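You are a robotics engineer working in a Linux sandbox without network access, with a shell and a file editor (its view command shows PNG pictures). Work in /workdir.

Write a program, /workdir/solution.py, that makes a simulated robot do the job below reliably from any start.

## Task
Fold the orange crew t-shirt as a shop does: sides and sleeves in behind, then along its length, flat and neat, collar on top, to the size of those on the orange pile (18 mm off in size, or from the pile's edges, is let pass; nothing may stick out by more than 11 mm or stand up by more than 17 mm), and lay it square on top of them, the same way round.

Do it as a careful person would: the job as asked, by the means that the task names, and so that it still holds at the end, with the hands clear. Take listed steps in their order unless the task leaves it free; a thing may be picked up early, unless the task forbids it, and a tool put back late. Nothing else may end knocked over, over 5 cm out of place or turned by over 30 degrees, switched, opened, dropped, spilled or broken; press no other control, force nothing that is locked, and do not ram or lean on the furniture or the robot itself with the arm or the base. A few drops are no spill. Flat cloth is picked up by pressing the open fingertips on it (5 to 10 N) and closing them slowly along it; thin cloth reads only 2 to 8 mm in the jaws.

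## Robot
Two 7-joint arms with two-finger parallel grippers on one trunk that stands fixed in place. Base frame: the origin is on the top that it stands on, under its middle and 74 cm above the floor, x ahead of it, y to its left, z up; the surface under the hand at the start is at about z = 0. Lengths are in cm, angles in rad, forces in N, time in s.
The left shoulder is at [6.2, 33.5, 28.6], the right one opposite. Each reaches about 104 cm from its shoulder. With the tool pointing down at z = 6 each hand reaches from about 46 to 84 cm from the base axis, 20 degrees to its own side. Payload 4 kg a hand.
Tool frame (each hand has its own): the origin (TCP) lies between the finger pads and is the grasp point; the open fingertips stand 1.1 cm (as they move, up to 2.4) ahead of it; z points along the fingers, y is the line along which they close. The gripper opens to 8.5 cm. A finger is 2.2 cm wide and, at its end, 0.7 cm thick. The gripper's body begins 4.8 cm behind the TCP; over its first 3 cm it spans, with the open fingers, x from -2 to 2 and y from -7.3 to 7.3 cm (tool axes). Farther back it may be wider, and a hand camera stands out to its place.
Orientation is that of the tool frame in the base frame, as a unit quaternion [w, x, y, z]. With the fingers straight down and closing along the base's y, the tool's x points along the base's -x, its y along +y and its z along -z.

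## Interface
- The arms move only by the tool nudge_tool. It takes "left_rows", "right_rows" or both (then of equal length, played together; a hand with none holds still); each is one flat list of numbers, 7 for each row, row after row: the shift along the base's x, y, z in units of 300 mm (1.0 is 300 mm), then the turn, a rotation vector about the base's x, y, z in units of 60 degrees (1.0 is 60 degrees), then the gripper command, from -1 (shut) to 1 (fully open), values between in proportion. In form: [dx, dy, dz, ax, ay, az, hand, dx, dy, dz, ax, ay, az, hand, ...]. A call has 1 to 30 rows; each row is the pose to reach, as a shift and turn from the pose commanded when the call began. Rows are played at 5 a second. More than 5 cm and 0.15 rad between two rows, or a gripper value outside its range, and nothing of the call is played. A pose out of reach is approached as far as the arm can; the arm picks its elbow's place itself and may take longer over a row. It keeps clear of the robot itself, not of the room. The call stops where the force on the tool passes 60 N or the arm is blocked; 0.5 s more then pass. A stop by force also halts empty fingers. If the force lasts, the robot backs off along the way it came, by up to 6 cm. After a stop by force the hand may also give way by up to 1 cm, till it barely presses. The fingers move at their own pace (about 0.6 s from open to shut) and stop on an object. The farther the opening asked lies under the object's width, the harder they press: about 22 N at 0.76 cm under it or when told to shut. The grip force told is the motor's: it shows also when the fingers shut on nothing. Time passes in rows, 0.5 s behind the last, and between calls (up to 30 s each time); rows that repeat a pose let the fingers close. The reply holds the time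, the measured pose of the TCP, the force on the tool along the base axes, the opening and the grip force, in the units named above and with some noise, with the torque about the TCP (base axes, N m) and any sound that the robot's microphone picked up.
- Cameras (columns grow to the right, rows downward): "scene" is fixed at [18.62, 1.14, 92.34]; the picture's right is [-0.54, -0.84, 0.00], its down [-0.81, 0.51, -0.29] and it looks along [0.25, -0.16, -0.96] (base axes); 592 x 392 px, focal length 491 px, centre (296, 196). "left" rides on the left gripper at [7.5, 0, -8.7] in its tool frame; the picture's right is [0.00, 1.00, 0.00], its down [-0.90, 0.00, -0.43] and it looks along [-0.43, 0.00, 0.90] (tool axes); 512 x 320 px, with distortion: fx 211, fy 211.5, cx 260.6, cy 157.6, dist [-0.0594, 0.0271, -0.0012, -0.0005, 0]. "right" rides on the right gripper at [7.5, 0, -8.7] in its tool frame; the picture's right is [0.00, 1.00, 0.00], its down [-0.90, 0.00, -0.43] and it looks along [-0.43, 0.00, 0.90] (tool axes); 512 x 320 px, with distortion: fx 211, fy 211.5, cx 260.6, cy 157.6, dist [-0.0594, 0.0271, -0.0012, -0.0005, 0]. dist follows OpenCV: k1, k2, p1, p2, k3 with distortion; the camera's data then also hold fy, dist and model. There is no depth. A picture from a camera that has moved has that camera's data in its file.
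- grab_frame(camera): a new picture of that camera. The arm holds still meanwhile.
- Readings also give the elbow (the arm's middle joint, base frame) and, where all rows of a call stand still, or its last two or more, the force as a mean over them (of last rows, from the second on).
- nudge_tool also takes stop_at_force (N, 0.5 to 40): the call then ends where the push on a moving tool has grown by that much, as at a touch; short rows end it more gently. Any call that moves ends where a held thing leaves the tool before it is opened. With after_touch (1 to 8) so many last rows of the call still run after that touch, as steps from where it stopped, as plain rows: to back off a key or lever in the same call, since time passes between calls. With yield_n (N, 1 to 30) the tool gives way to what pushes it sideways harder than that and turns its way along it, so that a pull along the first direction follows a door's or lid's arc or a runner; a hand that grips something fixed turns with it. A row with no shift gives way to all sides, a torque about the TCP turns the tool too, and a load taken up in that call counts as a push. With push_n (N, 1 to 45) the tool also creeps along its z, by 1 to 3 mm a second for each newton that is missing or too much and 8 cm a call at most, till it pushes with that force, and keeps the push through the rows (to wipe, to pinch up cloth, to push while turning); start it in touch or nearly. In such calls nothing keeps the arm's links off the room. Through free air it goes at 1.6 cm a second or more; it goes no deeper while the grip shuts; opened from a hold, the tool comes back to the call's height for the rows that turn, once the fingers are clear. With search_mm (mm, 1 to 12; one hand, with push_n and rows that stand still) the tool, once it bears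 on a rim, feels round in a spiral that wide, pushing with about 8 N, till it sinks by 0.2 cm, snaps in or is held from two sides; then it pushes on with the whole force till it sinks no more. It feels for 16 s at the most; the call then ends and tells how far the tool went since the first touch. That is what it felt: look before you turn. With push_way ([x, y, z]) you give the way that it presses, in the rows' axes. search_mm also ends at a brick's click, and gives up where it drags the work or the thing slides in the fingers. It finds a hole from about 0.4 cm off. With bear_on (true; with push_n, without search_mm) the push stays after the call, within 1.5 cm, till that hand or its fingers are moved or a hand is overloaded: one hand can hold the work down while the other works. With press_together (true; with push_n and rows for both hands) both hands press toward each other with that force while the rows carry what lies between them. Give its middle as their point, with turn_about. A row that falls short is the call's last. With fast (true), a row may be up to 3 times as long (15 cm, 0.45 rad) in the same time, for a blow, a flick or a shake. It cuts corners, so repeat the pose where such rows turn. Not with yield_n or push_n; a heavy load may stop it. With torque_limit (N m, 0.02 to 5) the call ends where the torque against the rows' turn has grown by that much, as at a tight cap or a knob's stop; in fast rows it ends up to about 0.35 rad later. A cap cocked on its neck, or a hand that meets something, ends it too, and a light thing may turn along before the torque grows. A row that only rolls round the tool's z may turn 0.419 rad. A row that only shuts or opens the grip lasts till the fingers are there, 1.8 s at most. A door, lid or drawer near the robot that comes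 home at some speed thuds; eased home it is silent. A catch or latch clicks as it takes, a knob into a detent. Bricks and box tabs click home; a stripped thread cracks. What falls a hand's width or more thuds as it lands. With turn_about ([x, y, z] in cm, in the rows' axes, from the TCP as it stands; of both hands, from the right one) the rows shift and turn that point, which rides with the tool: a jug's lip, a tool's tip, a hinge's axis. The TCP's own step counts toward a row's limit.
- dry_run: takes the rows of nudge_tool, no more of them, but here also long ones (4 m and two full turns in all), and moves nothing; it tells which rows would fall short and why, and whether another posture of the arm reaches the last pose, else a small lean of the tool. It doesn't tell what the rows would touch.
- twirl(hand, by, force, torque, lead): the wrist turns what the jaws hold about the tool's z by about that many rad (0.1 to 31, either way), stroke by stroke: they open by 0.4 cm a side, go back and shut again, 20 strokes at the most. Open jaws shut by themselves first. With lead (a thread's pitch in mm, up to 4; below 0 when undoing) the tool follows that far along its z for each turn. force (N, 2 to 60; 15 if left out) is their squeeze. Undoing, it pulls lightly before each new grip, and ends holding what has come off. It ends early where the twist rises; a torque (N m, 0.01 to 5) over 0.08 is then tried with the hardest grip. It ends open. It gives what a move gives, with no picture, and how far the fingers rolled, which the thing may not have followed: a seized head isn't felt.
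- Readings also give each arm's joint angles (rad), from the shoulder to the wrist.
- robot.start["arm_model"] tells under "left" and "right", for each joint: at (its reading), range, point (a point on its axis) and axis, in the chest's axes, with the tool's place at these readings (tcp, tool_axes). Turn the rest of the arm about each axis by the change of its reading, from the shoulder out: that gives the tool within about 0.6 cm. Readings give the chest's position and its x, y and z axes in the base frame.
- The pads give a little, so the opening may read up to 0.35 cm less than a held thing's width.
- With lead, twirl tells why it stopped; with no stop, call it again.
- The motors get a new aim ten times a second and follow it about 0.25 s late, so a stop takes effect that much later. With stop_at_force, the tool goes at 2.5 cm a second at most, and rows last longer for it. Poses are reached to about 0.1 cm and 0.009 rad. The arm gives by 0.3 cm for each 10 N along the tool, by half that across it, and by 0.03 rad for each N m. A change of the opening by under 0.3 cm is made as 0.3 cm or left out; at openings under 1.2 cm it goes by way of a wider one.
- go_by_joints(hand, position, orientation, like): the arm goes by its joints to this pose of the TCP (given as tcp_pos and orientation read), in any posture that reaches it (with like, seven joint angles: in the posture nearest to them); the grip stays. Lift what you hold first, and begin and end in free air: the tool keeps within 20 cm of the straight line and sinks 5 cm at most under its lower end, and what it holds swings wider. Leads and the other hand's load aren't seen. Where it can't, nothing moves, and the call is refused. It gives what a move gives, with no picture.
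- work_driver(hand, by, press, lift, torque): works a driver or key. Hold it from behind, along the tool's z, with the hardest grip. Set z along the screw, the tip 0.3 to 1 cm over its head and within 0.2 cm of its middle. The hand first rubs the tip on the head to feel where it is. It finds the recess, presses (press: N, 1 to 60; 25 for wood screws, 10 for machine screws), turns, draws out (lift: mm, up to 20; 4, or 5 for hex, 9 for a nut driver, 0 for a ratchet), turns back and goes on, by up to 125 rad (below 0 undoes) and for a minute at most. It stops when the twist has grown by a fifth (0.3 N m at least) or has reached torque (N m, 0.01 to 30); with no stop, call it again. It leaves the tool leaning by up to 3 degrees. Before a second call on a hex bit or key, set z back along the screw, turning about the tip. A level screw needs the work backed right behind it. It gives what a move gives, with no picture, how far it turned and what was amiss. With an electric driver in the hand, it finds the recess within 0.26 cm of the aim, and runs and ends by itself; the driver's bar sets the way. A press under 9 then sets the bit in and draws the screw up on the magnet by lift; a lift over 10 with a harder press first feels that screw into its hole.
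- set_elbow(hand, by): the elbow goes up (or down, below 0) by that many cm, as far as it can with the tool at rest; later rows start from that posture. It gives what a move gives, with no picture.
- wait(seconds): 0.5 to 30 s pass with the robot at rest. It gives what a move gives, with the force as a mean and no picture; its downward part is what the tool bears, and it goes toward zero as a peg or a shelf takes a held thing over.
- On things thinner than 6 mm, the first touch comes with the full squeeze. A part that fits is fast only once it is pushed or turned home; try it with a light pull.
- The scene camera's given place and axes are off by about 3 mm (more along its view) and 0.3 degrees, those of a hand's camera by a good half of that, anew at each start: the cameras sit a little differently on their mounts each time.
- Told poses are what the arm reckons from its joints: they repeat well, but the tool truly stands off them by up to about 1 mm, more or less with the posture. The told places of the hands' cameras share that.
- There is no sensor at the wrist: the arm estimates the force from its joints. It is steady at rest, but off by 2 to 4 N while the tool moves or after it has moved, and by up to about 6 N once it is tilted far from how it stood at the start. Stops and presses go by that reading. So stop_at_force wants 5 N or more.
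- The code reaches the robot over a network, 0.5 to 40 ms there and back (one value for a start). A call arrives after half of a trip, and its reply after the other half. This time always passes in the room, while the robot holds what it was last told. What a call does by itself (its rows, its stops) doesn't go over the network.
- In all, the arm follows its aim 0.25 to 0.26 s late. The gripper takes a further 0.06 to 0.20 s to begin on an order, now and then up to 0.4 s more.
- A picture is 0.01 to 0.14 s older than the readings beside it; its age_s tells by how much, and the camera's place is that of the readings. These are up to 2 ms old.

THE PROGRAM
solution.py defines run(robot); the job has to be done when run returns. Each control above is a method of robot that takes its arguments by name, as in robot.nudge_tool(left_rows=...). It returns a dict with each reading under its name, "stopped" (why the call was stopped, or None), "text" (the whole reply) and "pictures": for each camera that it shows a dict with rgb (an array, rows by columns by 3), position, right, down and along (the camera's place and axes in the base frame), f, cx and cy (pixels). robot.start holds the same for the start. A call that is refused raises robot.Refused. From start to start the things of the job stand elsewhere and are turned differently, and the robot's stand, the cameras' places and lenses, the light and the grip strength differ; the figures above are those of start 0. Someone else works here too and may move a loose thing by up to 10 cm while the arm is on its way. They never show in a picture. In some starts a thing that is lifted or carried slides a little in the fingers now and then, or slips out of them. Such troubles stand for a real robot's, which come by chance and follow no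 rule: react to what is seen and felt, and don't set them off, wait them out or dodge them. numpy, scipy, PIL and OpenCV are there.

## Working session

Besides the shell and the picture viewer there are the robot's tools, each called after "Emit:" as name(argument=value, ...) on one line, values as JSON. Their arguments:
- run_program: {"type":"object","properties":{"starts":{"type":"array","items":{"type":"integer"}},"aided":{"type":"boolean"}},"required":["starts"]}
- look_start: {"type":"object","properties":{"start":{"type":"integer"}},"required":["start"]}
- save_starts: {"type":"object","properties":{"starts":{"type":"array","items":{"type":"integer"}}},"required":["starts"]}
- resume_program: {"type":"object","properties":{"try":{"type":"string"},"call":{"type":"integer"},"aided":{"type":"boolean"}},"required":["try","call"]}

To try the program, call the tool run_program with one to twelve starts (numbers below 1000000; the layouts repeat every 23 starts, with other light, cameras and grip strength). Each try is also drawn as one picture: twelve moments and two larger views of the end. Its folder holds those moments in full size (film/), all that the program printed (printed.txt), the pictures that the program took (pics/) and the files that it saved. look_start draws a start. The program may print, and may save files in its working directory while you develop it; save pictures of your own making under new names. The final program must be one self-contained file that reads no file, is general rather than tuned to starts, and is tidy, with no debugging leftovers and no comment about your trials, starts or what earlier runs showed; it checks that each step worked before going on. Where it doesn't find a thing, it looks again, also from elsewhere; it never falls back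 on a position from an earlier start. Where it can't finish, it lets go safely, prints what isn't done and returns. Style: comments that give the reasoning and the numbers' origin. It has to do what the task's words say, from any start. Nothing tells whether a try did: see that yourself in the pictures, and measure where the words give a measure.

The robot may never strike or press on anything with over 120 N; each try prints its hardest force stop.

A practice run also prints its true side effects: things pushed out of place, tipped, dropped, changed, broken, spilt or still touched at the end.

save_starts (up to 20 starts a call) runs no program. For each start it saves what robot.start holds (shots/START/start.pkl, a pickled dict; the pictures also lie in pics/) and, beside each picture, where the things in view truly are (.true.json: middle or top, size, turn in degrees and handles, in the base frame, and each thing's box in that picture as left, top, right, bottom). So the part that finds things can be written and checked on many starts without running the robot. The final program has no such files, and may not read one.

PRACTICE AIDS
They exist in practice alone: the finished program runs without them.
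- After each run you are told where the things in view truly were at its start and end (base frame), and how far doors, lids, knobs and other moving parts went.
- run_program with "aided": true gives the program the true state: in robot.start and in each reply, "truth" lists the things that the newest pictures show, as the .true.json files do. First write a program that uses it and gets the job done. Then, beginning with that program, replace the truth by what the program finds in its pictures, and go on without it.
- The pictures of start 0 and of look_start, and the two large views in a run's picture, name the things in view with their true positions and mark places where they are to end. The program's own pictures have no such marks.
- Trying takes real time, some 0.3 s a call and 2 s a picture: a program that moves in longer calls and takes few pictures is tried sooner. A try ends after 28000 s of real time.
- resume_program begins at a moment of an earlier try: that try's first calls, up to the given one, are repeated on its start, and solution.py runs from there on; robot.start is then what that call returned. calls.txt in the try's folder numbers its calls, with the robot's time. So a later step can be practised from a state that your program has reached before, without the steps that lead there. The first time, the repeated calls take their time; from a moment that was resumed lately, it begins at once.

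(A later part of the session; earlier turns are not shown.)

```bash
cd /workdir; cat src/g_job.py
```

```text
# ------------------------------------------------------------------- the job

SWINGS = (0, 35, -35)           # a corner can be pinched from several sides

# Where the hands hold for the lay by the shirt's side, in the shirt's frame.
SIDE_HANDS = np.array([SLEEVE_TOP - (2.6, 1.1), HEM + (2, -2)])

# Where they hold a shirt whose sides are folded in, to let its far side fall open again.
EDGE_HANDS = np.array([(43.0, HALF_WIDTH - 2), (2.0, HALF_WIDTH - 2)])

# The side folds. The first is along the line that the hands hold; its bend takes up
# cloth, so that line lies a little farther out than the edge that it makes.
FOLD = HALF_WIDTH + 0.4
SHOULDER = np.array([np.interp(FOLD, (NECK[1], SEAM[1]), (NECK[0], SEAM[0])), FOLD])
FOLD_HANDS = np.array([(SHOULDER[0] - 2.2, HALF_WIDTH - 1.4), (1.8, HALF_WIDTH - 1.4)])
TURN_BACK = 20.7                # the fingertips' height at the turn that makes the second
FOLD_SLANT = 0.018              # without it the hem's end comes out 0.8 cm wider than the collar's

# The last fold: where the hands hold, and the prices of its leads (see tuck_stops).
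TUCK_GRIP = 6.7
LEADS = {18: 0.0, 11: 0.6, 4: 1.3}

# The pull onto the pile. Leaned by SCOOP degrees, the outer finger reaches the top while the
# inner one presses on the cloth, and so gets under both halves. It grips PULL_GRIP from the
# middle toward the collar, whose corner would else roll under.
SCOOP, PULL_GRIP = 11, 0.5
PULL_TRAILS = (25, 12, 0, -12, -24)
TAIL, BERTH = 18.0, 28.0        # see plan_pull; the berth leaves room for a finger by the pile


def side_folds(begin):
    """The stops (as in Lay) that fold both sides in. Held by the first fold's line, the
    shirt hangs with that side dropped behind it. Its far side is drawn onto the top,
    front down; then the hands turn back and lay the body over it, front up."""
    z, b = TURN_BACK + fingertip(0.0), TURN_BACK - 1
    return [(begin, 42, 0), (b - 10, z + 1.6, 0), (b, z, 0), (b - 4, z - 1.4, 0), (0.4 * b, 0.55 * z, 10), (0.0, 3.6, 20)]


def tuck_stops(lead):
    """The hands' way in the last fold, as (toward the hem, height, trail). Lifted by its middle
    line just until the hem comes free, and carried on, the shirt lies down with the hem's half
    under the collar's. Lifted higher, the sleeves would swing out. They stay in best where the
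    hands go some way, the lead, as they rise; but that takes room."""
    return [(0, 6, 0), (lead / 2, 15, 0), (lead, 22, 0), (lead + 10, 17, 0), (lead + 21, 7, 0),
            (lead + 24, 4.2, 15), (lead + 28, 5.7, 15), (lead + 28, 14, 0)]


def fold_holds():
    """Holds on the first fold's line, at the shoulder and the hem, in the shirt's frame."""
    return [Hold(point, out, 1.8, 4.0, (0, 1), (0, 20, -20))
            for point, out in ((SHOULDER - (0.4, 0), (1, 0)), ((0.0, FOLD), (-1, 0)))]


def ridge_hold(point, support=0.0):
    """A hold anywhere within the cloth."""
    return Hold(point, (1, 0), 0.0, 7.0, (1, 0), (0, 45, 90, 135), support=support)


def mirrored(frames):
    return Frame(frames.origin, frames.first, -frames.second)


class Job(Hands):
    """The steps from the heap to the pile."""

    def __init__(self, robot):
        super().__init__(robot)
        self.last = None                        # the kind of the last lay, if it went well,
        self.ended_in = self.left_at = None     # its frame, and where it left the held points
        self.tries = []                         # the kinds of lay since work was last begun anew
        self.repeated = False                   # whether the last lay had the holds of the one before
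        self.misses = []                        # holds with which a lay failed
        self.slides = self.tucks = 0
        self.placed = None                      # the packet and its print's place, once it is on the pile
        self.bite = 4.3                         # of the pinch that draws the packet onto the pile

    # The bench and the pile

    def survey(self):
        """Map the bench and find the pile. Returns where the shirt seems to be."""
        rig, bench = self.rig, self.bench
        spheres = {h: rig.spheres(h)[0] for h in HANDS}
        pictures = [Picture(data, camera, spheres) for camera, data in rig.robot.start["pictures"].items()]
        bench.find_edge(pictures)
        bench.learn(pictures)
        rig.raise_elbows()
        # The middle of the strip that both hands work on, then to its left and right.
        middle = np.array([40.0, 0.0])
        middle -= bench.normal * short(bench.depth(middle), 22)
        for shift in (15, 45, -20):
            place = middle + bench.along * min(shift, rig.walls[1][1] - middle @ bench.along - 25)
            new = self.pictures_of(place, bench.along, 58, 20)
            bench.find_edge(new)
            pictures += new
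            view = TopView(pictures, bench, np.array([35.0, 15.0]), np.array([75.0, 105.0]), 3.0, cell=0.5)
            if self.measure_pile(find_slab(view)[0].centre):
                view = TopView(pictures, bench, np.array([35.0, 15.0]), np.array([75.0, 105.0]), 1.5, bench.pile.box(1.5), 0.5)
                try:
                    return Cloth(view, bench).centre
                except Trouble:
                    return middle
        raise Trouble("the pile was not found")

    def measure_pile(self, near):
        """Look at the pile from close above; at first also from aside, for its height."""
        bench = self.bench
        top = 4.0 if bench.pile is None else bench.pile.top
        for _ in range(2):
            above = self.picture_of(near, 42)
            slab, likeness = find_slab(TopView([above], bench, near, 32, top - 1), near, 15)
            if likeness > 0.7 and norm(slab.centre - near) < 6:
                break
            near = slab.centre
        if likeness < 0.7:
            return False
        if bench.pile is None:
            aside = self.picture_of(slab.centre, 42, offset=-16 * self.rig.arms[above.camera].outward(slab.centre))
            height, agreement = print_height([above, aside], slab)
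            top = height + 0.6 if agreement > 0.8 else top      # the print lies in a slight hollow
        # A folded shirt is widest about 1.7 cm under its top.
        view = TopView([above], bench, slab.centre, 22, top - 1.7)
        slab = fit_slab(view, find_slab(view, slab.centre, 4)[0])
        self.rig.block = bench.pile = Slab(slab.centre, slab.along, slab.size + (0.9, 0), top)     # its ends are rounded
        self.note("pile", slab.centre, bearing(slab.along), slab.size, top, likeness)
        return True

    def see_shirt(self, centre, long_way=None, height=58.0, name=""):
        """Find the whole shirt, looking first at `centre`; None if it is nowhere on the top."""
        bench = self.bench
        long_way = bench.along if long_way is None else long_way
        pictures, cloth = [], None
        elsewhere = iter((35, -35, 70, -70))
        while len(pictures) < 12:
            pictures += self.pictures_of(centre, long_way, height)
            under = TopView(pictures[-2:], bench, bench.pile.centre, 16, bench.pile.top - 1.7, cell=0.5)
            u, v = np.moveaxis(bench.pile.local(under.grid.xy), -1, 0)
            plain = (bench.pile.distance(under.grid.xy) < -2.5) & ((u < -3) | (np.abs(v) > 7))
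            if (plain & under.known & ~under.cloth).sum() * under.grid.cell ** 2 > 15:
                self.measure_pile(bench.pile.centre)        # bare top shows there: it was moved
            try:
                cloth = Cloth(TopView(pictures, bench, centre, 55, 0.5, bench.pile.box(1.5)), bench)
            except Trouble:
                centre = centre + bench.along * next(elsewhere, 0)
                continue
            if (cloth.unseen < 4 and norm(cloth.centre - centre) < 20) or len(pictures) >= 6:
                break
            if len(pictures) >= 4:
                pictures.append(self.rig.picture("scene"))
            centre, long_way = cloth.centre, turned(long_way, 0 if len(pictures) < 4 else 60)
        if cloth:
            self.show(cloth, name)
        return cloth

    def show(self, *what):
        pass

    # Where to work

    def tuck_room(self, strips, lead):
        """A price for the room that the last fold takes. The collar may hang a little over
        the top's edge before it, and the fold itself afterwards."""
        bench, uv = self.bench, along_rim(STRIP - (STRIP[:, :1] == 0) * [lead + 2, 0], 4.0)
        xy = strips.world(uv)
        depth = bench.depth(xy) + np.interp(uv[:, 0], (-lead - 2, 8 - lead, 35, LENGTH), (2, 0, 0, 5))
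        return (LEADS[lead] + (short(np.minimum(bench.clear(xy), bench.pile.distance(xy)).min(-1), 3.0) / 2.5) ** 2
                + (short(depth.min(-1), 4.0) / 4) ** 2 + short(bench.fence(xy).min(-1), 0.0) / 10)

    def find_stations(self):
        """Try the last fold on the model at many places; keep those where it can be done."""
        rig, middle = self.rig, np.array([LENGTH / 2, 0.0])
        xy = self.bench.grid.xy[::2, ::2].reshape(-1, 2)
        xy = xy[(np.maximum(*(rig.reach(h, xy) for h in HANDS)) < 3) & (self.bench.room(xy) > HALF_WIDTH)]
        place, turn = (v.ravel() for v in np.meshgrid(range(len(xy)), Lay.TURNS))
        strips = facing(xy[place] - middle[0] * heading(turn), turn)
        efforts = []
        for hands, lead in itertools.product((HANDS, HANDS[::-1]), LEADS):
            efforts.append(self.tuck_room(strips, lead))
            for ahead, z, way in ((0, 2, strips.second), (lead, 22, None), (lead + 26, 4, None)):
                places = {h: strips.world(middle + (-ahead, v)) for h, v in zip(hands, (TUCK_GRIP, -TUCK_GRIP))}
                # So close together, the hands have room only well ahead of the columns.
                efforts[-1] += rig.tangle(places) / 4 + sum(
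                    rig.reach(h, spot, way, z) + (short(spot[:, 0], 30.0) / 10) ** 2 for h, spot in places.items()) / 2
        order, traits, found = np.min(efforts, 0), np.c_[xy[place] / 8, strips.first * 3.5], {}
        for _ in range(120):
            i = order.argmin()
            order += 0.5 * (norm(traits - traits[i]) < 1)
            order[i] = np.inf
            if plan := self.plan_tuck(strips[i]):
                found[i] = plan.cost
        if not found:
            raise Trouble("there is no room for the last fold")
        self.stations = strips[list(found)]
        self.station_prices = list(found.values()) + norm(self.stations.world((-6, 0)) - self.bench.pile.centre) / 120
        self.note("stations", len(found), np.sort(self.station_prices)[::8])

    def station_price(self, strips):
        """The price of the last fold for shirts in these frames, with a slide before it."""
        middle = np.array([LENGTH / 2, 0.0])
        shift = norm(strips.world(middle)[:, None] - self.stations.world(middle))
        turn = np.abs(wrap(bearing(strips.first)[:, None] - bearing(self.stations.first)))
        slide = np.minimum(shift / 8 + turn / 30, 0.5) + shift / 60 + turn_price(1.5 * turn)
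        return (self.station_prices / 2 + slide).min(1)

    def plan_lays(self):
        """Price the kinds of lay, the last first: each must leave the shirt where
        the hands can go on with it."""
        rig, bench, home = self.rig, self.bench, self.home()
        self.find_stations()

        def lying(xy):
            return bench.cramp(xy) + (norm(xy.mean(-2) - home) / 45) ** 2

        def folded(frames, _):
            strips = shirt_in(frames, *FOLD_HANDS)
            rim = strips.world(along_rim(STRIP, 8.0))
            return lying(rim) / 2 + (short(bench.room(rim).min(1), 3.5) / 3) ** 2 + self.station_price(strips)

        def opened(frames, shirt, far):
            return (lying(frames.world(spread_over(np.array([(22, -1), (27, far), (-21, far), (-21, -1)]))))
                    + self.pinch_price(shirt, *fold_holds()) + self.fold.onward(mirrored(shirt)) / 2
                    + (short(bench.room(shirt.world([SLEEVE_TOP, HEM])).min(1), 3.5) / 2) ** 2)

        def near_side(frames, stops):
            return opened(frames, shirt_in(frames, *SIDE_HANDS), stops[1][0])

        def far_side(frames, _):
            return opened(frames, mirrored(shirt_in(frames, *EDGE_HANDS)), 28)

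        def halved(frames, stops):
            half, far = DIAGONAL / 2 - 1, min(33, stops[0][0] - 2)
            pairs = [(Hold((0, far - 2), (0, 1), swings=SWINGS), Hold((side * half, 1), (side, 0), swings=SWINGS)) for side in (1, -1)]
            return (lying(frames.world(spread_over(np.array([(half, 0), (14, far), (-14, far), (-half, 0)]))))
                    + sum(np.minimum(self.pinch_price(frames, *pair), 5.0) for pair in pairs) / 2)

        def long(frames, stops):
            far = min(55, stops[0][0] - 2)
            ends = (Hold((0, far), (0, 1), swings=SWINGS), Hold((0, -1), (0, -1), swings=SWINGS))
            onward = [self.diagonal.onward(Frame(frames.origin, frames.second * a, frames.first * b)) for a in (1, -1) for b in (1, -1)]
            return (lying(frames.world(spread_over(np.array([(0, 0), (9, 15), (9, far - 10), (0, far), (-9, far - 10), (-9, 15)]))))
                    + self.pinch_price(frames, *ends) + np.min(onward, 0))

        def draws(path, hang, *options):
            return [(path(hang, draw), price) for draw, price in options]

        def span(hands):
            return norm(hands[0] - hands[1])

        self.fold = Lay(rig, bench, span(FOLD_HANDS), ((side_folds(-6), 0), (side_folds(-1), 0.3)), folded, FOLD_SLANT)
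        self.reopen = Lay(rig, bench, span(EDGE_HANDS), draws(drawn_out, 35, (36, 0), (32, 0.4), (29, 1.0)), far_side)
        self.side = Lay(rig, bench, span(SIDE_HANDS), draws(doubled_under, 43, (33, 0), (28, 0.2), (25, 0.8)), near_side)
        self.diagonal = Lay(rig, bench, DIAGONAL - 5, draws(drawn_out, 34, (40, 0), (34, 0.3), (29, 0.8), (24, 1.6)), halved)
        self.lane = Lay(rig, bench, 0, draws(drawn_out, 57, (64, 0), (57, 0.4), (50, 1.2)), long)

    # Spreading the shirt and folding its sides

    def edge_hold(self, cloth, k, bite=3.0):
        return Hold(cloth.rim[k], cloth.out[k], bite, bite + 2, swings=SWINGS)

    def corner(self, cloth, merit):
        """The rim's point with the most merit, sharp corners preferred. A little chance
        keeps a pinch that has failed from being tried again just so."""
        merit = merit - 12 * cloth.share - 3 * short(self.bench.room(cloth.rim + cloth.out * 2), 1.5) - 30 * ~cloth.true_edge
        merit -= short(1.5, np.minimum(*(self.rig.reach(h, cloth.rim) for h in HANDS))) * 5
        return (merit - sum(8.0 * (norm(cloth.rim - miss) < 4) for miss in self.misses[-3:])).argmax()

    def flat_sides(self, cloth):
        """For each side of the shirt that lies flat enough for the side folds: the holds,
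        the handedness that has it for the +v side, and how far it is off the flat outline."""
        found = []
        for shirt in (cloth.shirt, mirrored(cloth.shirt)) if cloth.shirt else ():
            fits = [cloth.fit_shoulder(shirt), cloth.fit_corner(shirt)]
            holds = [hold.placed(frame) for hold, (frame, _) in zip(fold_holds(), fits)]
            gap, span = max(gap for _, gap in fits), norm(holds[0].point - holds[1].point)
            self.note("ready", round(fits[0][1], 2), round(fits[1][1], 2), round(span, 1), shirt.local(fits[1][0].world(HEM)))
            if gap < 0.7 and span > 40:
                found.append((holds, shirt.handedness(), gap))
        return found

    def plan_fold(self, holds, handedness, gap):
        """The lay that folds both sides in and leaves the print on top."""
        plan = self.plan_lay(holds, self.fold, np.where(self.fold.frames.handedness() == handedness, np.inf, 0.0))
        plan.cost += 2 * gap
        return plan

    def plan_open(self, cloth, ends, kind):
        """Hung by two points of one side, the shirt falls open. The face that is up now
        stays up where the cloth ends on the same side of the holds."""
        holds = [self.edge_hold(cloth, k) for k in ends]
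        same = kind.frames.handedness() == np.sign(left_of(holds[0].point - holds[1].point) @ (cloth.centre - holds[1].point))
        # A first lay by the side is often followed by a second, which can turn the shirt over.
        return self.plan_lay(holds, kind, np.where(same == (cloth.print_area > 8), 0.0, 20.0 if self.side in self.tries else 4.0))

    def plan_reopen(self, cloth):
        """The lay that opens side folds which have come out badly, or None."""
        strip, length, sides = cloth.strip()
        if not (44 < length < 52 and 16 < np.median(sides[:, 1] - sides[:, 0]) < 26 and cloth.print_area > 20):
            return None
        ends = [[cloth.nearest(strip.world((u, side * HALF_WIDTH))) for u in (SHOULDER[0], 0)] for side in (1, -1)]
        return cheapest(attempt(self.plan_open, cloth, pair, self.reopen) for pair in ends)

    def same_holds(self, points):
        """Whether two points are those by which the last lay had the shirt's side."""
        return self.last is self.side and (norm(np.array(points)[:, None] - self.left_at).min(1) < 6).all()

    def side_choices(self, cloth, misplaced):
        """Pairs of the rim's points that may be the ends of a side, the likeliest first. After
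        a lay by both hands the shirt is nearly flat, so a poorer likeness will do."""
        flat = self.last not in (None, self.lane)
        choices = [choice for choice in cloth.flanks() if choice[0] < (3.2 if flat else 2.2)]
        if flat:
            choices += [(3.2 + unlike, ends) for unlike, ends in cloth.corner_pairs()]
        # The same holds give the same lay; that is of use only to move the shirt or turn it over.
        if self.last is self.side and (misplaced or (cloth.print_area < 8 and not self.repeated)):
            return sorted(choices + [(3.0, tuple(cloth.nearest(xy) for xy in self.left_at))])
        return sorted(choice for choice in choices if not self.same_holds(cloth.rim[list(choice[1])]))

    def plan_side(self, cloth, misplaced):
        """The best lay by the shirt's side, or None."""
        best = None
        for unlike, ends in self.side_choices(cloth, misplaced)[:4]:
            self.note("choice", round(unlike, 1), cloth.rim[list(ends)])
            if best and best.cost < 3 * unlike + 2:
                break
            if plan := attempt(self.plan_open, cloth, ends, self.side):
                plan.cost += 3 * unlike
                best = cheapest([best, plan])
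        return best

    def next_lay(self, cloth):
        """The plan that takes a shirt which is not yet folded farthest on. One that several
        lays have not put right is tangled, and is begun anew."""
        flat = self.flat_sides(cloth)
        plan = cheapest(attempt(self.plan_fold, *side) for side in flat)
        if flat and not plan and self.last:     # it lies well, but out of the arms' reach
            self.last.blame(self.ended_in)
        if not plan and self.last in (self.fold, None) and self.tries.count(self.reopen) < 3:
            plan = self.plan_reopen(cloth)
        if not plan and self.tries.count(self.side) < 4:
            plan = self.plan_side(cloth, bool(flat))
        # Hung by one point, the shirt's lowest point is a corner; laid out long, that is its
        # far end. Hung by that one, the far end is the opposite corner, 53 to 58 cm away.
        far = self.corner(cloth, norm(cloth.rim - self.left_at[0]) if self.last is self.lane else 0.3 * norm(cloth.rim - cloth.centre))
        near = self.corner(cloth, norm(cloth.rim - cloth.rim[far]))
        self.note("length", norm(cloth.rim[far] - cloth.rim[near]))
        enough = 53 - 1.5 * short(2, self.tries.count(self.lane))
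        if not plan and self.last is self.lane and norm(cloth.rim[far] - cloth.rim[near]) > enough:
            plan = attempt(self.plan_lay, [self.edge_hold(cloth, k) for k in (far, near)], self.diagonal)
        for k in (far, near, *cloth.corners):
            plan = plan or attempt(self.plan_lay, [self.edge_hold(cloth, k, 3.0 if self.last is self.lane else 4.0)], self.lane)
        middle = cloth.view.grid.xy.reshape(-1, 2)[np.minimum(cloth.depth, self.bench.room(cloth.view.grid.xy) - 4).argmax()]
        return plan or self.plan_lay([ridge_hold(middle)], self.lane)

    def do_lay(self, plan):
        """Returns where to look for the shirt afterwards: its middle and its long way."""
        kind, frame = plan.kind, plan.frame
        points = [hold.point for hold in plan.holds.values()]
        self.repeated = kind is self.side and self.same_holds(points)
        self.last, self.misses = None, self.misses + points
        self.lay(plan)
        del self.misses[-len(points):]
        # The corners lie down 2 cm outside the places where the hands let go.
        self.last, self.left_at = kind, frame.world(np.c_[kind.offsets * 1.1, -2 + 0 * kind.offsets])
        self.ended_in, self.slides = frame, 0
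        if kind is self.lane and self.tries[-1:] != [kind]:
            self.tries = []
        self.tries.append(kind)
        if kind is self.lane:
            return frame.world((0, 27)), frame.second
        return frame.world((0, 10 if kind is self.fold else 15)), frame.first

    # Folding along the length

    def plan_tuck(self, strip, length=LENGTH):
        """The plan for the last fold, or None. The hands lean apart to pass each other."""
        middle, best = length / 2 + 0.4, None       # so that the collar ends on the hem, not beyond it
        holds = [Hold((middle, side * TUCK_GRIP), (1, 0), 0.0, 7.0, (1, 0), splays=[(0, -lean * side) for lean in (-8, 4, 16, 26)])
                 for side in (1, -1)]
        for lead in sorted(LEADS, key=lambda lead: self.tuck_room(strip, lead)):
            room = self.tuck_room(strip, lead)
            if room + 0.5 > (best.cost if best else 9.0):
                break
            paths = [[(at(strip.world(hold.point - (ahead, 0)), z), 0, strip.first * trail) for ahead, z, trail in tuck_stops(lead)]
                     for hold in holds]
            plan = attempt(self.plan_carry, [hold.placed(strip) for hold in holds], paths)
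            if plan:
                plan.cost += room + sum((1 + poses[k][1][2, 2]) for poses in plan.poses.values() for k in (4, 7))
                plan.frame, plan.kind = Frame(strip.world((middle - lead - 12, 0)), -strip.first, -strip.second), lead
                best = cheapest([best, plan])
        return best

    def as_strip(self, cloth):
        """The frame and length of a shirt whose sides are folded in well, else None.
        A flap that is too narrow, as where the print is off the middle, would fall open."""
        if cloth.shirt is None:
            return None
        strip, length, sides = cloth.strip()
        widths, off = sides[:, 1] - sides[:, 0], strip.local(cloth.shirt.world([(LENGTH - 7, 0), (LENGTH / 2, 0)]))[:, 1]
        self.note("strip", round(length, 1), widths[::5], off, sides.mean(1)[::10])
        wanted = self.bench.pile.size[1] - 1.8        # the last fold spreads it by that much
        if (abs(length - LENGTH) < 2.2 and np.abs(off).max() < 2.0 and abs(np.median(widths) - wanted) < 1.5
                and widths.max() < wanted + 2.4 and widths[:38].min() > wanted - 2.2):
            return strip, length
        return None

    def fold_length(self, strip, length):
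        """Fold along the length, or first slide the shirt to where that can be done. Returns
        where to look next, or None if neither is possible."""
        tuck, slide = self.plan_tuck(strip, length), None
        self.note("stay", tuck and tuck.cost, self.station_prices.min())
        if self.slides < 4 and (not tuck or tuck.cost > self.station_prices.min() + 0.7 + self.slides / 2):
            if self.slides:         # it has been slid here, so this place is worse than it seemed
                self.station_prices += (norm(self.stations.world(STRIP) - strip.world(STRIP)).max(1) < 8) * 0.7
            slide = attempt(self.plan_slide, strip, np.array([(37, 0), (11, 0)]), along_rim(STRIP, 8.0), self.stations, self.station_prices)
        plan = cheapest([tuck, slide])
        if plan is None:
            return None
        self.last = None
        if plan is slide:
            self.slides += 1
            self.slide(plan)
            return plan.frame.world((LENGTH / 2, 0)), plan.frame.first
        self.note("tuck", list(plan.holds), strip.origin, round(bearing(strip.first)), plan.kind, plan.cost, plan)
        self.slides, self.tucks = 0, self.tucks + 1
        self.pinch(plan)
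        self.rig.move(*(plan.leg(k) for k in range(2, len(plan) - 2)))
        self.check_grip(plan.holds)
        self.let_go([plan.leg(-2), plan.leg(-1)])
        return plan.frame.origin, plan.frame.first
```

```bash
cd /workdir; cat src/h_pile.py; cat dev/dbg.py dev/dbg2.py dev/setup.py
```

```text
    # Onto the pile. Often only one hand reaches it, and from one hand the folded shirt cannot
    # hang without falling open. So it is slid to a berth beside the pile and drawn up from there.

    def see_folded(self, centre, base):
        """A folded shirt that lies on the height `base`: its view, the frame of its print,
        and how well that matches. Its outline is 1.5 cm, its print 2.3 cm over the base."""
        picture = self.picture_of(centre, 42)
        views = [TopView([picture], self.bench, centre, 30, base + z, None if base else self.bench.pile.box(1.5)) for z in (1.5, 2.3)]
        if not views[0].cloth.any() or not views[1].cloth.any():
            raise Trouble("the folded shirt is not in sight")
        return views[0], *find_print(views[1], norm(views[1].grid.xy - centre) < 18)

    def see_packet(self, centre):
        """The folded shirt on the top: its slab, and its print's place in that; None if
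        it is not neat or not of the pile's size."""
        for _ in range(2):
            view, marks, match = self.see_folded(centre, 0.0)
            cloth = Cloth(view, self.bench)
            if norm(cloth.centre - centre) < 5 and match > 0.85:
                break
            centre = cloth.centre
        packet = fit_slab(view, Slab(cloth.centre, marks.first, SLAB_SIZE, 2.3))
        off, out = np.abs(packet.size - self.bench.pile.size).max(), packet.distance(cloth.rim).max()
        self.show(cloth, "packet", [packet.corners()])
        self.note("packet", packet.centre, round(bearing(packet.first)), packet.size, round(out, 1), round(match, 2), packet.local(marks.origin), round(wrap(bearing(marks.first) - bearing(packet.first)), 1), round(cloth.area / packet.size.prod(), 2))
        if match < 0.85 or off > self.leeway() or out > 1.0 or cloth.area < 0.85 * packet.size.prod():
            return None
        return packet, packet.local(marks.origin)

    def leeway(self):
        """Of the 1.8 cm that the task lets pass, a part is kept back for errors of measure."""
        return min(1.4 + 0.1 * self.tucks, 1.8)

    def plan_pull(self, packet):
        """The plan for drawing the packet onto the pile by the middle of its nearer side.
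        It follows the hand like a cart with its axle TAIL behind, so that axle is led along
        a smooth curve. The plan's `bend` sums up how much that curve turns."""
        pile = self.bench.pile
        side = np.sign((pile.centre - packet.centre) @ pile.second)
        out, end = side * packet.second, side * pile.second
        hold = Hold(packet.world((-PULL_GRIP, side * packet.size[1] / 2)), out, self.bite, self.bite + 2.5)
        goal = pile.world(packet.local(hold.spots(0)[1]) + (0.3, 0))
        first, last = hold.spots(0)[1] - TAIL * out, goal - TAIL * end
        length = norm(last - first)
        a, b = (wrap(bearing(last - first) - bearing(way)) for way in (out, end))
        curve = interpolate.CubicHermiteSpline((0, 1), (first, last), (out * length, end * length))

        # Stops as (share of the curve, cm ahead of it, height). 6.6 cm over the pile the drooping
        # corners just clear its edge; held higher, the packet curls.
        stops = [(0.02, 0, 4)] + [(f, -f, pile.top + 6.6) for f in np.linspace(0.08, 1, 6)] + [(1, 0, pile.top + 1)]

        def ways(i):
            """The edge lies down best from fingers that trail; a wall or the arm's reach may forbid it."""
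            found = []
            for trail, aside, flip in itertools.product(PULL_TRAILS, (0, 17, -17, 34, -34), (1, -1)):
                r = tool_down(out * flip, left_of(out) * aside - out * SCOOP)
                p = tips_at(at(hold.spots(0)[0]), r, hold.opening)
                poses = [(p + UP * HOVER, r), (p, r)]
                for f, ahead, z in stops:
                    way = unit(curve(f, 1))
                    r = tool_down(way * flip, left_of(way) * aside - way * np.interp(f, (0, 0.08), (SCOOP, trail)))
                    poses.append((tips_at(at(curve(f) + (TAIL + ahead) * way, z), r, 0.0), r))
                # Only the outer finger moves as they open; any drag on the upper half would ruck it.
                p = poses[-1][0] + 2.3 * flip * r[:, 1] + 0.3 * r[:, 2]
                poses += [(p, r), (p + at(1.7 * end, 5.6), r), (p + at(0.7 * end, 11), r)]
                found.append(((25 - trail) / 50 + abs(aside) / 100, poses, (0, flip)))
            return {HANDS[i]: found}

        with self.rig.on_pile():
            i, plan = self.rig.choose([0.0, 0.0], ways)
        plan.holds = {HANDS[i]: hold}
        plan.side, plan.bend = side, abs(a) + abs(b) + abs(a + b) + 4 * short(3.5, abs(length - BERTH - 1.5))
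        return plan

    def berth(self, size):
        """The best place from which to draw the packet onto the pile, and the bend of that pull."""
        pile = self.bench.pile
        side, turn = (v.ravel() for v in np.meshgrid((1, -1), np.arange(-40, 41, 5)))
        end, axle = bearing(pile.first) + 90 * side, TAIL + self.bite - size[1] / 2
        centre = pile.centre - axle * heading(end) - BERTH * heading(end - turn / 2) + axle * heading(end - turn)
        berths = facing(centre, bearing(pile.first) - turn)
        outline = along_rim(Slab((0, 0), heading(0), size, 0).corners(), 4.0)
        price = (turn / 20) ** 2 + short(self.slide_room(berths.world(outline)), 2.0) + norm(centre - self.home()) / 20
        for i in np.argsort(price)[:12]:
            try:
                return berths[i], self.plan_pull(Slab(centre[i], berths.first[i], size, 0)).bend
            except Trouble:
                continue
        raise Trouble("no hand reaches the pile")

    def slide_toward(self, packet, berth):
        """Slide the packet to the berth, or to a place on the way. Returns where it is then."""
        bench, pivot = self.bench, np.zeros(2)
        outline = along_rim(packet.local(packet.corners()), 4.0)
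        xy = bench.grid.xy[::3, ::3].reshape(-1, 2)
        xy = np.r_[[berth.origin, packet.centre], xy[(bench.room(xy) > 9) & (norm(xy - packet.centre) < 70)]]
        place, share = (v.ravel() for v in np.meshgrid(range(len(xy)), (1, 0.75, 0.5, 0.25, 0)))
        left = (1 - share) * wrap(bearing(berth.first) - bearing(packet.first))
        goals = facing(xy[place], bearing(berth.first) - left)
        prices = (self.slide_price(goals, berth, pivot, outline) + norm(goals.origin - berth.origin) / 25 + np.abs(left) / 45
                  + short(self.slide_room(goals.world(outline)), min(self.slide_room(berth.world(outline)), 2.0)))
        stays = (norm(goals.origin - packet.centre) < 6) & (np.abs(wrap(bearing(goals.first) - bearing(packet.first))) < 15)
        prices[1:] += 0.5 + 3 * stays[1:]
        plan = self.plan_slide(packet, pivot[None], outline, goals, prices)
        self.slide(plan)
        return plan.frame.origin

    def pull(self, plan):
        rig, (hand,) = self.rig, plan.holds
        self.pinch(plan, leeway=1.5)
        if rig.opening(hand) < 0.42:        # both halves read 0.55 cm or more, the upper one alone 0.3
            self.bite = min(self.bite + 0.6, 5.8)
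            raise Trouble("only the upper half was pinched")
        rig.move(*(plan.leg(k) | {"step": 3.0} for k in range(2, len(plan) - 3)))
        self.check_grip(plan.holds)
        rig.withdraw({hand: (*plan.leg(-3)[hand], 5.0), "rows": 4}, plan.leg(-2), {hand: (*plan.leg(-1)[hand], OPEN)})

    def stroke(self, strokes, opening=3.0):
        """Strokes over the shirt on the pile, each from, to (in the pile's frame) and height."""
        rig, pile = self.rig, self.bench.pile
        stops = [stop for a, b, z in strokes for stop in ((a, 5.5), (a, z), (b, z), (b, 5.5))]

        def ways(i):
            arm, found = rig.arms[HANDS[i]], []
            for closing in heading(bearing(arm.outward(pile.centre)) + np.array([90, -90, 50, -50, 130, -130])):
                poses = []
                for uv, z in [(stops[0][0], 11), *stops, (stops[-1][0], 11)]:
                    xy = pile.world(uv)
                    r = tool_down(closing, arm.easy_lean(at(xy, pile.top + 6), way=left_of(closing), limit=44))
                    poses.append((tips_at(at(xy, pile.top + z), r, opening), r))
                found.append((np.mean([1 + r[2, 2] for _, r in poses]) * 3, poses, None))
            return {HANDS[i]: found}

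        with rig.on_pile():
            i, plan = rig.choose([rig.reach(h, pile.centre) for h in HANDS], ways)
        rig.begin(plan)
        rig.move(*({HANDS[i]: (*plan.leg(k)[HANDS[i]], opening), "rows": 2 if k % 4 in (2, 3) else 1} for k in range(1, len(plan))),
                 {HANDS[i]: (None, None, OPEN), "rows": 3})

    def smooth(self, side):
        """The corners that led have lagged by about 2 cm, which leaves humps beside them: brush
        them out lightly (pressed, the cloth is 0.7 cm thick), then pat the collar and the fold."""
        strokes = [((7, 6.2), (8.3, 7.6), 0.8)]
        strokes += [(uv, uv, 0.2) for uv in ((-6, 6), (-9, 0), (-5, 0), (5, 5), (9, 6), (9, 0), (9, -6))]
        self.stroke([(np.array(a) * (1, side), np.array(b) * (1, side), z) for a, b, z in strokes])

    def lies_well(self, packet, print_place):
        """Whether the shirt lies square on the pile. Its edges show only where they stand out
        over the pile's; the opposite edge then falls short by as much, and by what the shirt
        is smaller. The print tells the rest, but roughly: the upper half gives way."""
        pile = self.bench.pile
        view, marks, match = self.see_folded(pile.centre, pile.top)
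        rim = pile.local(view.grid.outline(view.grid.piece(view.grid.morph(view.cloth, cv2.MORPH_OPEN, 0.5), pile.centre)))
        over = np.abs(rim).max(0) - pile.size / 2 + short(packet.size, pile.size)
        shift, turn = pile.local(marks.origin) - print_place, wrap(bearing(marks.first) - bearing(pile.first))
        self.show_top(view, "onpile", [pile.corners()])
        self.note("onpile", np.r_[-rim.min(0), rim.max(0)] - np.tile(pile.size / 2, 2), over, shift, round(turn, 1), round(match, 2))
        return match > 0.85 and abs(turn) < 10 and over.max() < self.leeway() + 0.2 and (np.abs(shift) < (2.0, 3.0)).all()

    def show_top(self, *what):
        pass

    def lift_off(self):
        """Take the shirt off the pile again. Returns where to look for it."""
        pile = self.bench.pile
        with self.rig.on_pile():
            plan = self.plan_lay([ridge_hold(pile.world((-5, 0)), pile.top)], self.lane)
        return self.do_lay(plan)

    def pile_is_bare(self):
        """Whether the print on top of the pile is that of its own top shirt, going by its height."""
        pile = self.bench.pile
        above = self.picture_of(pile.centre, 42)
        aside = self.picture_of(pile.centre, 42, offset=-16 * self.rig.arms[above.camera].outward(pile.centre))
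        height, agreement = print_height([above, aside], pile)
        return agreement > 0.8 and height < pile.top + 0.3

    def stack(self, centre):
        """Bring the folded shirt onto the pile. Returns False if it is not fit for that."""
        checked = False
        for _ in range(10):
            found = self.see_packet(centre)
            if found is None:
                break
            packet = found[0]
            if not checked and norm(packet.centre - self.bench.pile.centre) < BERTH + 8:
                checked = self.measure_pile(self.bench.pile.centre)
            berth, bend = self.berth(packet.size)
            plan = attempt(self.plan_pull, packet)
            self.note("berth", berth.origin, round(bearing(berth.first)), round(bend), plan and round(plan.bend))
            if plan and plan.bend < bend + 14:
                self.note("pull", plan.cost, plan)
                self.pull(plan)
                self.placed = found
                self.smooth(plan.side)
                return True
            centre = self.slide_toward(packet, berth)
            self.look = centre, None
        return False

    # The whole

    def step(self):
        """Look at the shirt and take it a step on. Returns whether the job is done."""
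        if self.placed is not None:
            placed, self.placed = self.placed, None
            if self.lies_well(*placed):
                return True
            self.look, self.name = self.lift_off(), "lane"
        cloth = self.see_shirt(*self.look, name=self.name)
        if cloth is None:
            if self.pile_is_bare():
                raise Lost("the shirt is nowhere on the top")
            self.look, self.name = self.lift_off(), "lane"
            return False
        self.look = cloth.centre, None
        if cloth.shirt and cloth.area < 700:        # a packet covers 530 cm2, a strip 950
            self.last = None
            if self.stack(cloth.centre):
                return False
            cloth = self.see_shirt(*self.look, name="badpacket") or cloth
        strip = self.as_strip(cloth)
        look = strip and self.fold_length(*strip)
        self.look = look or self.do_lay(self.next_lay(cloth))
        self.name = {None: "strip" if self.slides else "tucked", self.lane: "lane", self.diagonal: "diag", self.side: "side", self.fold: "strip", self.reopen: "reopen"}[self.last]
        return False

    def do(self, steps=70):
        self.look, self.name = (self.survey(), None), "heap"
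        self.plan_lays()
        while steps > 0 or self.placed is not None:
            steps -= 1
            try:
                if self.step():
                    return
            except Trouble as why:
                self.note("Trouble", why)
                self.make_safe()
                self.name = "unknown"
        raise Trouble("the shirt would not come out neat enough")
# development helpers, appended to the program's parts
import os, time, pickle, traceback
def log(*a):
    with open('log.txt','a') as f: print(*a,file=f)
def start_no():
    import re
    return int(re.findall(r'start(\d+)',os.getcwd())[-1])
class Spy:
    def __init__(s,robot):
        s.robot=robot; s.start=robot.start; s.Refused=robot.Refused; s.n=0; s.pics=[]; s.tag=''; s.truth={}; s.last=robot.start; s.t0=time.time()
        s.note(robot.start)
        if 'arm_model' not in s.start:
            log('resumed; keys',list(s.start))
            s.start={**pickle.load(open(f'/workdir/shots/{start_no()%23}/start.pkl','rb')),**s.start}
    def note(s,r):
        for t in r.get('truth',[]) or []:
            if 'crew' in t['name']: s.truth['shirt']=t
            elif 'folded' in t['name'] and t['centre'][2]>2: s.truth['pile']=t
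    def __getattr__(s,name):
        f=getattr(s.robot,name)
        def call(**k):
            t=time.time(); s.n+=1
            try: r=f(**k)
            except Exception as e:
                log(f'#{s.n} {name} REFUSED {e}'); raise
            s.note(r)
            if name=='grab_frame':
                s.pics.append((f'#{s.n} {s.tag}',k['camera'],dict(r['pictures'][k['camera']],joints={h:s.last[h+'_joint angles'] for h in HANDS},truth=dict(s.truth))))
                t=s.truth.get('shirt',{})
                log(f'#{s.n} pic[{len(s.pics)-1}] {k["camera"]} {s.tag}',*[t.get(x) for x in('own_corners','neck','lies_open','top_z')])
            elif 'time' in r:
                s.last=r
                hs=[h for h in HANDS if h+'_rows' in k or k.get('hand')==h] or HANDS
                log(f'#{s.n} {name[:5]} {s.tag} t={r["time"]} real={time.time()-t:.0f}',*[f"{h[0]}:{np.round(r[h+'_tcp_pos'],1).tolist()} F{r[h+'_wrist_force']} o{r[h+'_opening']}" for h in hs],(r['stopped'] or '')[:110])
            return r
        return call
    def save(s):
        pickle.dump(s.pics,open('pics.pkl','wb')); log('END real',round(time.time()-s.t0),'sim',s.last['time'])
_shown=[0]
def show(grid,rgb,name,marks=(),lines=(),box=None):
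    im=np.ascontiguousarray(rgb[::-1,::-1].astype('u1')); k=2 if grid.cell>=.2 and im.shape[0]<400 else 1
    im=cv2.resize(im,None,fx=k,fy=k,interpolation=cv2.INTER_CUBIC)
    def px(p):
        i=(np.asarray(p)[:2]-grid.low)/grid.cell
        return int((grid.shape[1]-.5-i[1])*k),int((grid.shape[0]-.5-i[0])*k)
    for j,l in enumerate(lines): cv2.polylines(im,[np.array([px(p) for p in l])],True,[(0,255,0),(0,255,255),(255,0,255)][j%3],1)
    for j,p in enumerate(marks):
        cv2.circle(im,px(p),3,(0,0,255),-1); cv2.putText(im,str(j),px(p),0,.45,(255,255,255),1)
    _shown[0]+=1
    cv2.imwrite(f'top_{_shown[0]:02d}_{name}.png',im[:,:,::-1])
def variant():
    import fcntl
    with open('/workdir/dev/queue.txt','r+') as f:
        fcntl.flock(f,fcntl.LOCK_EX); L=f.read().split(); f.seek(0); f.truncate(); f.write(' '.join(L[1:]))
    log('variant',L[:1]); return L[0] if L else 'a'
def plan_pic(self,plan,name,poly=None):
    b=self.bench; k=2; g=b.grid; im=np.stack([(b.depth(g.xy)>0)*(90+90*(b.clearance>0))]*3,-1).astype('u1'); im=np.ascontiguousarray(cv2.resize(im,None,fx=k,fy=k)[::-1,::-1])
    px=lambda p:(int((g.shape[1]-.5-(p[1]-g.low[1]))*k),int((g.shape[0]-.5-(p[0]-g.low[0]))*k))
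    cv2.fillPoly(im,[np.array([px(p) for p in b.pile.corners()])],(60,120,200))
    if poly is not None: cv2.polylines(im,[np.array([px(p) for p in poly])],True,(0,0,0),1)
    for h,P in plan.poses.items():
        c=(255,0,0) if h=='left' else (0,0,255); cv2.polylines(im,[np.array([px(p) for p,r in P])],False,c,1); cv2.circle(im,px(P[0][0]),4,c,1); cv2.circle(im,px(max(P,key=lambda t:t[0][2])[0]),3,c,-1)
    _shown[0]+=1; cv2.imwrite(f'plan_{_shown[0]:02d}_{name}.png',im[40:-40,30:-30])
def _note(self,*a):
    if isinstance(a[-1],Plan): plan_pic(self,a[-1],a[0],getattr(self,'poly',None)); a=a[:-1]
    log('NOTE',*[np.round(x,1).tolist() if isinstance(x,(np.ndarray,float)) and np.size(x)>1 else (round(float(x),2) if isinstance(x,float) else x) for x in a],'cpu',round(time.process_time()))
_states=[]
def mosaic(view):
    P=view.grid.points(view.z); rgb=np.zeros((*view.grid.shape,3)); ws=np.zeros(view.grid.shape)+1e-30
    for p in view.pictures:
        seen,c=p.sample(P,p.rgb); w=seen*(unit(p.eye-P)[...,2]/norm(p.eye-P)*50)**12; rgb+=c*w[...,None]; ws+=w
    return rgb/ws[...,None]
def _show(self,cloth,name,lines=(),marks=None):
    v=cloth.view; t=self.rig.robot.truth.get('shirt'); b=self.bench
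    c=np.clip(((cloth.centre-v.grid.low)/v.grid.cell).astype(int),0,None); n=int((40 if cloth.area>620 or 'lane' in name else 22)/v.grid.cell); lo=np.maximum(c-n,0); rgb=mosaic(v)[lo[0]:c[0]+n,lo[1]:c[1]+n]
    g=Grid(v.grid.low+lo*v.grid.cell,v.grid.low+(lo+rgb.shape[:2])*v.grid.cell-1e-6,v.grid.cell)
    k=v.grid.read(np.arange(v.known.size).reshape(v.known.shape).astype('f4'),cloth.rim[cloth.true_edge],0).astype(int)
    full=mosaic(v); full.reshape(-1,3)[k]=(0,255,0); rgb=full[lo[0]:c[0]+n,lo[1]:c[1]+n]
    show(g,rgb,name,(t['own_corners']+[t['neck']] if t else []) if marks is None else marks,[None][:0]+list(lines))
    log('SEE',name,'area',round(cloth.area),'print',round(cloth.print_area),'unseen',cloth.unseen,'centre',np.round(cloth.centre,1))
    spy=self.rig.robot; ids=[[i for i,(_,_,d) in enumerate(spy.pics) if d['rgb'] is p.rgb] for p in v.pictures]
    _states.append(dict(name=name,pics=[i[0] for i in ids if i],centre=(v.grid.xy[0,0]+v.grid.xy[-1,-1])/2,pile=b.pile.__dict__,normal=b.normal,offset=b.offset,clearance=b.clearance,walls=self.rig.walls,colours=dict(b.colours),truth=t,call=spy.n))
    pickle.dump(_states,open('states.pkl','wb')); pickle.dump(spy.pics,open('pics.pkl','wb'))
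Job.note=_note; Job.show=_show
def why(g,ways):
    out=[];T={}
    for h,W in ways.items():
        arm=g.arms[h]; best=None
        for price,poses,note in W:
            for sw in SWIVELS:
                q=arm.postures(poses[0][0][None],poses[0][1][None],np.array([sw])); row=[]
                for k,(p,r) in enumerate(poses):
                    p0,r0=poses[max(k-1,0)]; w=(0,'')
                    for f in(.25,.5,.75,1):
                        goal=p0+(p-p0)*f; q=arm.follow(q,goal[None],(Rotation.from_rotvec(turn_between(r0,r)*f).as_matrix()@r0)[None],3); s=arm.spheres(q)
                        m=np.minimum(q-arm.low,arm.high-q)[0]; wl=g.walls; g.walls=[]; a=g.strain(h,q,s)[0]; g.walls=wl; b=g.strain(h,q,s)[0]-a; j=(short(m,.2)/.15).max()**2
                        c={'j%d'%m.argmin():j,'wall':b,'near':a-j,'miss':3*short(.3,norm(arm.forward(q)[0][0]-goal))}; kk=max(c,key=c.get); w=max(w,(sum(c.values()),kk))
                    row.append(w)
                if best is None or max(row)[0]<max(best)[0]: best=row; P=poses
        out.append(h+' '+' '.join(f'{k}:{v:.1f}{n}@{np.round(P[k][0]).tolist()}' for k,(v,n) in enumerate(best) if v>.7) if best else h+' noway')
    return ' | '.join(out)
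_choose=Rig.choose
def _ch(self,prices,build,*a,**k):
    try: return _choose(self,prices,build,*a,**k)
    except Trouble:
        for i in np.argsort(prices)[[0,3,12,40] if len(prices)>40 else [0]]: log('WHY',round(float(prices[i]),2),why(self,build(i)))
        raise
if os.environ.get('WHY'): Rig.choose=_ch

def _top(self,view,name,lines=()):
    t=self.rig.robot.truth; sh=t.get('shirt'); show(view.grid,mosaic(view),name,sh['own_corners']+[sh['neck']] if sh else [],lines)
    if sh and 'pile' in t:
        P=facing(t['pile']['centre'][:2],t['pile']['yaw']-90)
        log('TRUTH c',P.local(np.array(sh['centre'][:2])).round(1),'top',sh['top_z'],'corners',P.local(np.array(sh['corners'])[:,:2]).round(1).tolist(),'own',P.local(np.array(sh['own_corners']+[sh['neck']])[:,:2]).round(1).tolist(),'pile moved',self.bench.pile.local(P.origin).round(1))
Job.show_top=_top
def resumed(robot):
    import sys; sys.path.insert(0,'/workdir/dev'); from sim import LAY
    j=Job(robot); g,b=j.rig,j.bench; a,d,end,px,py,pa,hx,hy=LAY[start_no()%23]; b.normal=heading(a); b.along=left_of(b.normal); b.offset=d
    g.walls=[(-b.normal,80-d),(b.along,end),(-b.along,70)]; taken=np.zeros(b.grid.shape,bool)
    for n,o in g.walls: taken|=b.grid.xy@n>o
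    for f in (*b.columns,(0,0)): taken|=norm(b.grid.xy-f)<6
    b.clearance=b.grid.depth(~taken); b.pile=Slab((px,py),heading(pa),(24.1,21.5),4.1); b.learn=lambda p:None
    g.grip={h:g.opening(h) if g.opening(h)>1 else 0. for h in HANDS}
    return j
def corners(j): return np.array(j.rig.robot.truth['shirt']['own_corners'])[:,:2]
```

```bash
cd /workdir; ls runs/088_start559 | head -80 | tr '\n' ' '; grep -n "blocked" -B8 -A6 runs/088_start559/log.txt | cut -c1-260; grep -n "blocked" -B8 -A6 runs/088_start564/log.txt | cut -c1-260; sed -n 66,72p runs/088_start559/calls.txt | cut -c1-400
```

```text
calls.txt film film.png log.txt pics pics.pkl plan_02_lay.png plan_04_lay.png plan_06_lay.png plan_08_lay.png plan_10_lay.png plan_12_lay.png plan_14_lay.png plan_16_lay.png plan_18_lay.png plan_19_lay.png plan_21_tuck.png plan_24_slide.png plan_27_lay.png plan_29_lay.png plan_31_lay.png plan_33_lay.png plan_35_lay.png plan_37_lay.png printed.txt solution.py states.pkl top_01_heap.png top_03_lane.png top_05_lane.png top_07_lane.png top_09_unknown.png top_11_lane.png top_13_diag.png top_15_side.png top_17_side.png top_20_strip.png top_22_tucked.png top_23_packet.png top_25_packet.png top_26_badpacket.png top_28_lane.png top_30_lane.png top_32_lane.png top_34_lane.png top_36_lane.png 75-#61 nudge  t=171.4 real=8 l:[31.5, 33.0, 2.6] F[0.1, -0.3, 2.3] o5.05 r:[29.9, -17.8, 2.6] F[-0.2, 0.1, 6.2] o5.05 
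76-#62 nudge  t=173.7 real=29 l:[32.0, 30.7, 2.8] F[0.1, -3.5, 9.3] o0.4 r:[30.0, -15.7, 2.8] F[0.5, -3.0, 10.2] o0.35 
77-#63 nudge  t=177.1 real=34 l:[75.3, 35.4, 37.8] F[0.6, 0.8, -2.1] o0.4 r:[60.0, -6.6, 38.0] F[0.4, 0.1, -0.6] o0.33 
78-#64 nudge  t=177.8 real=6 l:[75.7, 36.5, 38.0] F[-0.9, -0.3, -0.5] o0.4 r:[59.6, -7.8, 38.0] F[0.9, 0.9, -0.9] o0.33 
79-#65 nudge  t=178.5 real=6 l:[76.1, 37.6, 38.0] F[0.8, -1.4, -1.3] o0.4 r:[59.1, -9.0, 38.0] F[0.1, 1.8, -0.6] o0.33 
80-#66 nudge  t=179.2 real=6 l:[76.3, 38.2, 38.0] F[-0.1, -1.7, -0.2] o0.4 r:[58.9, -9.5, 38.0] F[1.0, 2.8, -1.1] o0.33 
81-#67 nudge  t=179.9 real=6 l:[76.5, 38.7, 37.9] F[-0.9, -0.7, -0.5] o0.4 r:[58.7, -10.0, 38.0] F[2.3, 2.5, -0.4] o0.35 
82-#68 nudge  t=180.6 real=7 l:[76.6, 39.2, 38.0] F[-1.7, -4.0, -2.0] o0.4 r:[58.5, -10.5, 38.0] F[2.4, 3.4, -0.8] o0.35 
83:#69 nudge  t=184.8 real=44 l:[38.9, 52.1, 3.5] F[-1.9, -1.9, -1.3] o0.4 r:[21.2, 3.6, 3.4] F[0.7, 2.7, 0.7] o0.33 stopped in row 14 (left hand): the arm was blocked (upper arm on something outside); the commanded pose is now
84:NOTE Trouble stopped in row 14 (left hand): the arm was blocked (upper arm on something outside); the commanded pose is now the measured one cpu 107
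85:#70 nudge  t=185.4 real=7 l:[38.7, 52.3, 3.3] F[0.8, -0.2, -0.2] o2.08 stopped in row 1 (left hand): the arm was blocked (upper arm on something outside); the commanded pose is now 
86-#71 nudge  t=187.6 real=20 l:[38.9, 52.0, 16.0] F[0.0, -0.2, -0.5] o8.53 
87-#72 nudge  t=188.9 real=7 r:[21.2, 3.6, 3.9] F[0.1, 1.1, -0.8] o8.53 
88-#73 nudge  t=190.3 real=2 r:[21.2, 3.6, 16.0] F[-0.2, -0.4, -1.2] o8.53 
89-#74 go_by  t=193.4 real=3 l:[37.4, 23.2, 48.1] F[0.1, 0.5, -0.4] o8.53 
90-#75 go_by  t=203.5 real=10 r:[29.4, -2.2, 48.0] F[-0.5, 0.7, -1.5] o8.53 
91-#76 pic[17] left  [[58.0, 1.1, -2.7], [65.5, 32.0, 0.2], [39.2, 51.4, 1.7], [21.3, 2.0, 1.5]] [37.0, 24.2, 0.6] 0.78 2.7
61-#50 nudge  t=139.1 real=7 l:[79.3, 32.0, 38.0] F[-1.2, -0.7, -0.2] o0.28 r:[54.1, -11.7, 38.0] F[-1.0, 1.0, -0.9] o0.4 
62-#51 nudge  t=139.8 real=6 l:[79.6, 32.5, 38.0] F[-0.3, -1.9, -0.2] o0.28 r:[53.8, -12.2, 38.0] F[-1.3, 0.5, -0.9] o0.4 
63-#52 nudge  t=140.6 real=6 l:[79.9, 33.0, 38.0] F[-0.3, -1.4, 0.6] o0.28 r:[53.5, -12.8, 38.0] F[-1.1, 1.4, -0.6] o0.4 
64-#53 nudge  t=141.3 real=6 l:[80.2, 33.5, 38.1] F[-1.1, -1.9, -0.2] o0.28 r:[53.2, -13.2, 38.0] F[-1.6, 0.0, -0.1] o0.4 
65-#54 nudge  t=142.0 real=5 l:[80.6, 34.0, 38.0] F[-2.3, -3.1, -0.2] o0.31 r:[52.9, -13.7, 38.0] F[-1.2, -0.2, -1.7] o0.4 
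66-#55 nudge  t=142.7 real=5 l:[80.8, 34.6, 38.0] F[-2.1, -3.1, -0.2] o0.31 r:[52.6, -14.3, 38.0] F[-0.1, 1.0, -2.2] o0.4 
67-#56 nudge  t=143.4 real=6 l:[81.1, 35.0, 38.0] F[-2.6, -4.1, -0.8] o0.31 r:[52.4, -14.8, 38.0] F[0.3, 1.4, -2.1] o0.4 
68-#57 nudge  t=144.1 real=6 l:[81.4, 35.5, 38.0] F[-2.9, -5.0, 0.0] o0.31 r:[52.0, -15.2, 38.1] F[1.5, 1.8, -1.8] o0.4 
69:#58 nudge  t=148.6 real=45 l:[46.3, 54.5, 3.5] F[-2.9, -2.2, 0.9] o0.28 r:[17.7, 5.1, 3.6] F[-0.4, 0.9, 0.6] o0.4 stopped in row 14 (left hand): the arm was blocked (upper arm on something outside); the commanded pose is now
70:NOTE Trouble stopped in row 14 (left hand): the arm was blocked (upper arm on something outside); the commanded pose is now the measured one cpu 102
71-#59 nudge  t=149.9 real=13 l:[46.3, 54.5, 4.0] F[-0.9, -1.2, 0.1] o8.53 
72-#60 nudge  t=151.2 real=11 l:[46.3, 54.5, 16.1] F[0.4, -0.7, 1.3] o8.53 
73-#61 nudge  t=152.5 real=10 r:[17.6, 5.1, 4.1] F[-0.7, -0.6, -0.8] o8.53 
74-#62 nudge  t=154.0 real=1 r:[17.6, 5.0, 16.0] F[-0.9, 0.3, 0.8] o8.53 
75-#63 go_by  t=157.4 real=3 l:[41.7, 22.5, 48.1] F[-0.4, -1.9, 0.2] o8.53 
76-#64 go_by  t=160.6 real=3 r:[21.2, -0.3, 48.3] F[-0.3, -1.3, 0.3] o8.53 
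66 179.2 s nudge_tool
67 179.9 s nudge_tool
68 180.6 s nudge_tool
69 184.8 s nudge_tool
70 185.4 s nudge_tool
71 187.6 s nudge_tool
72 188.9 s nudge_tool
```

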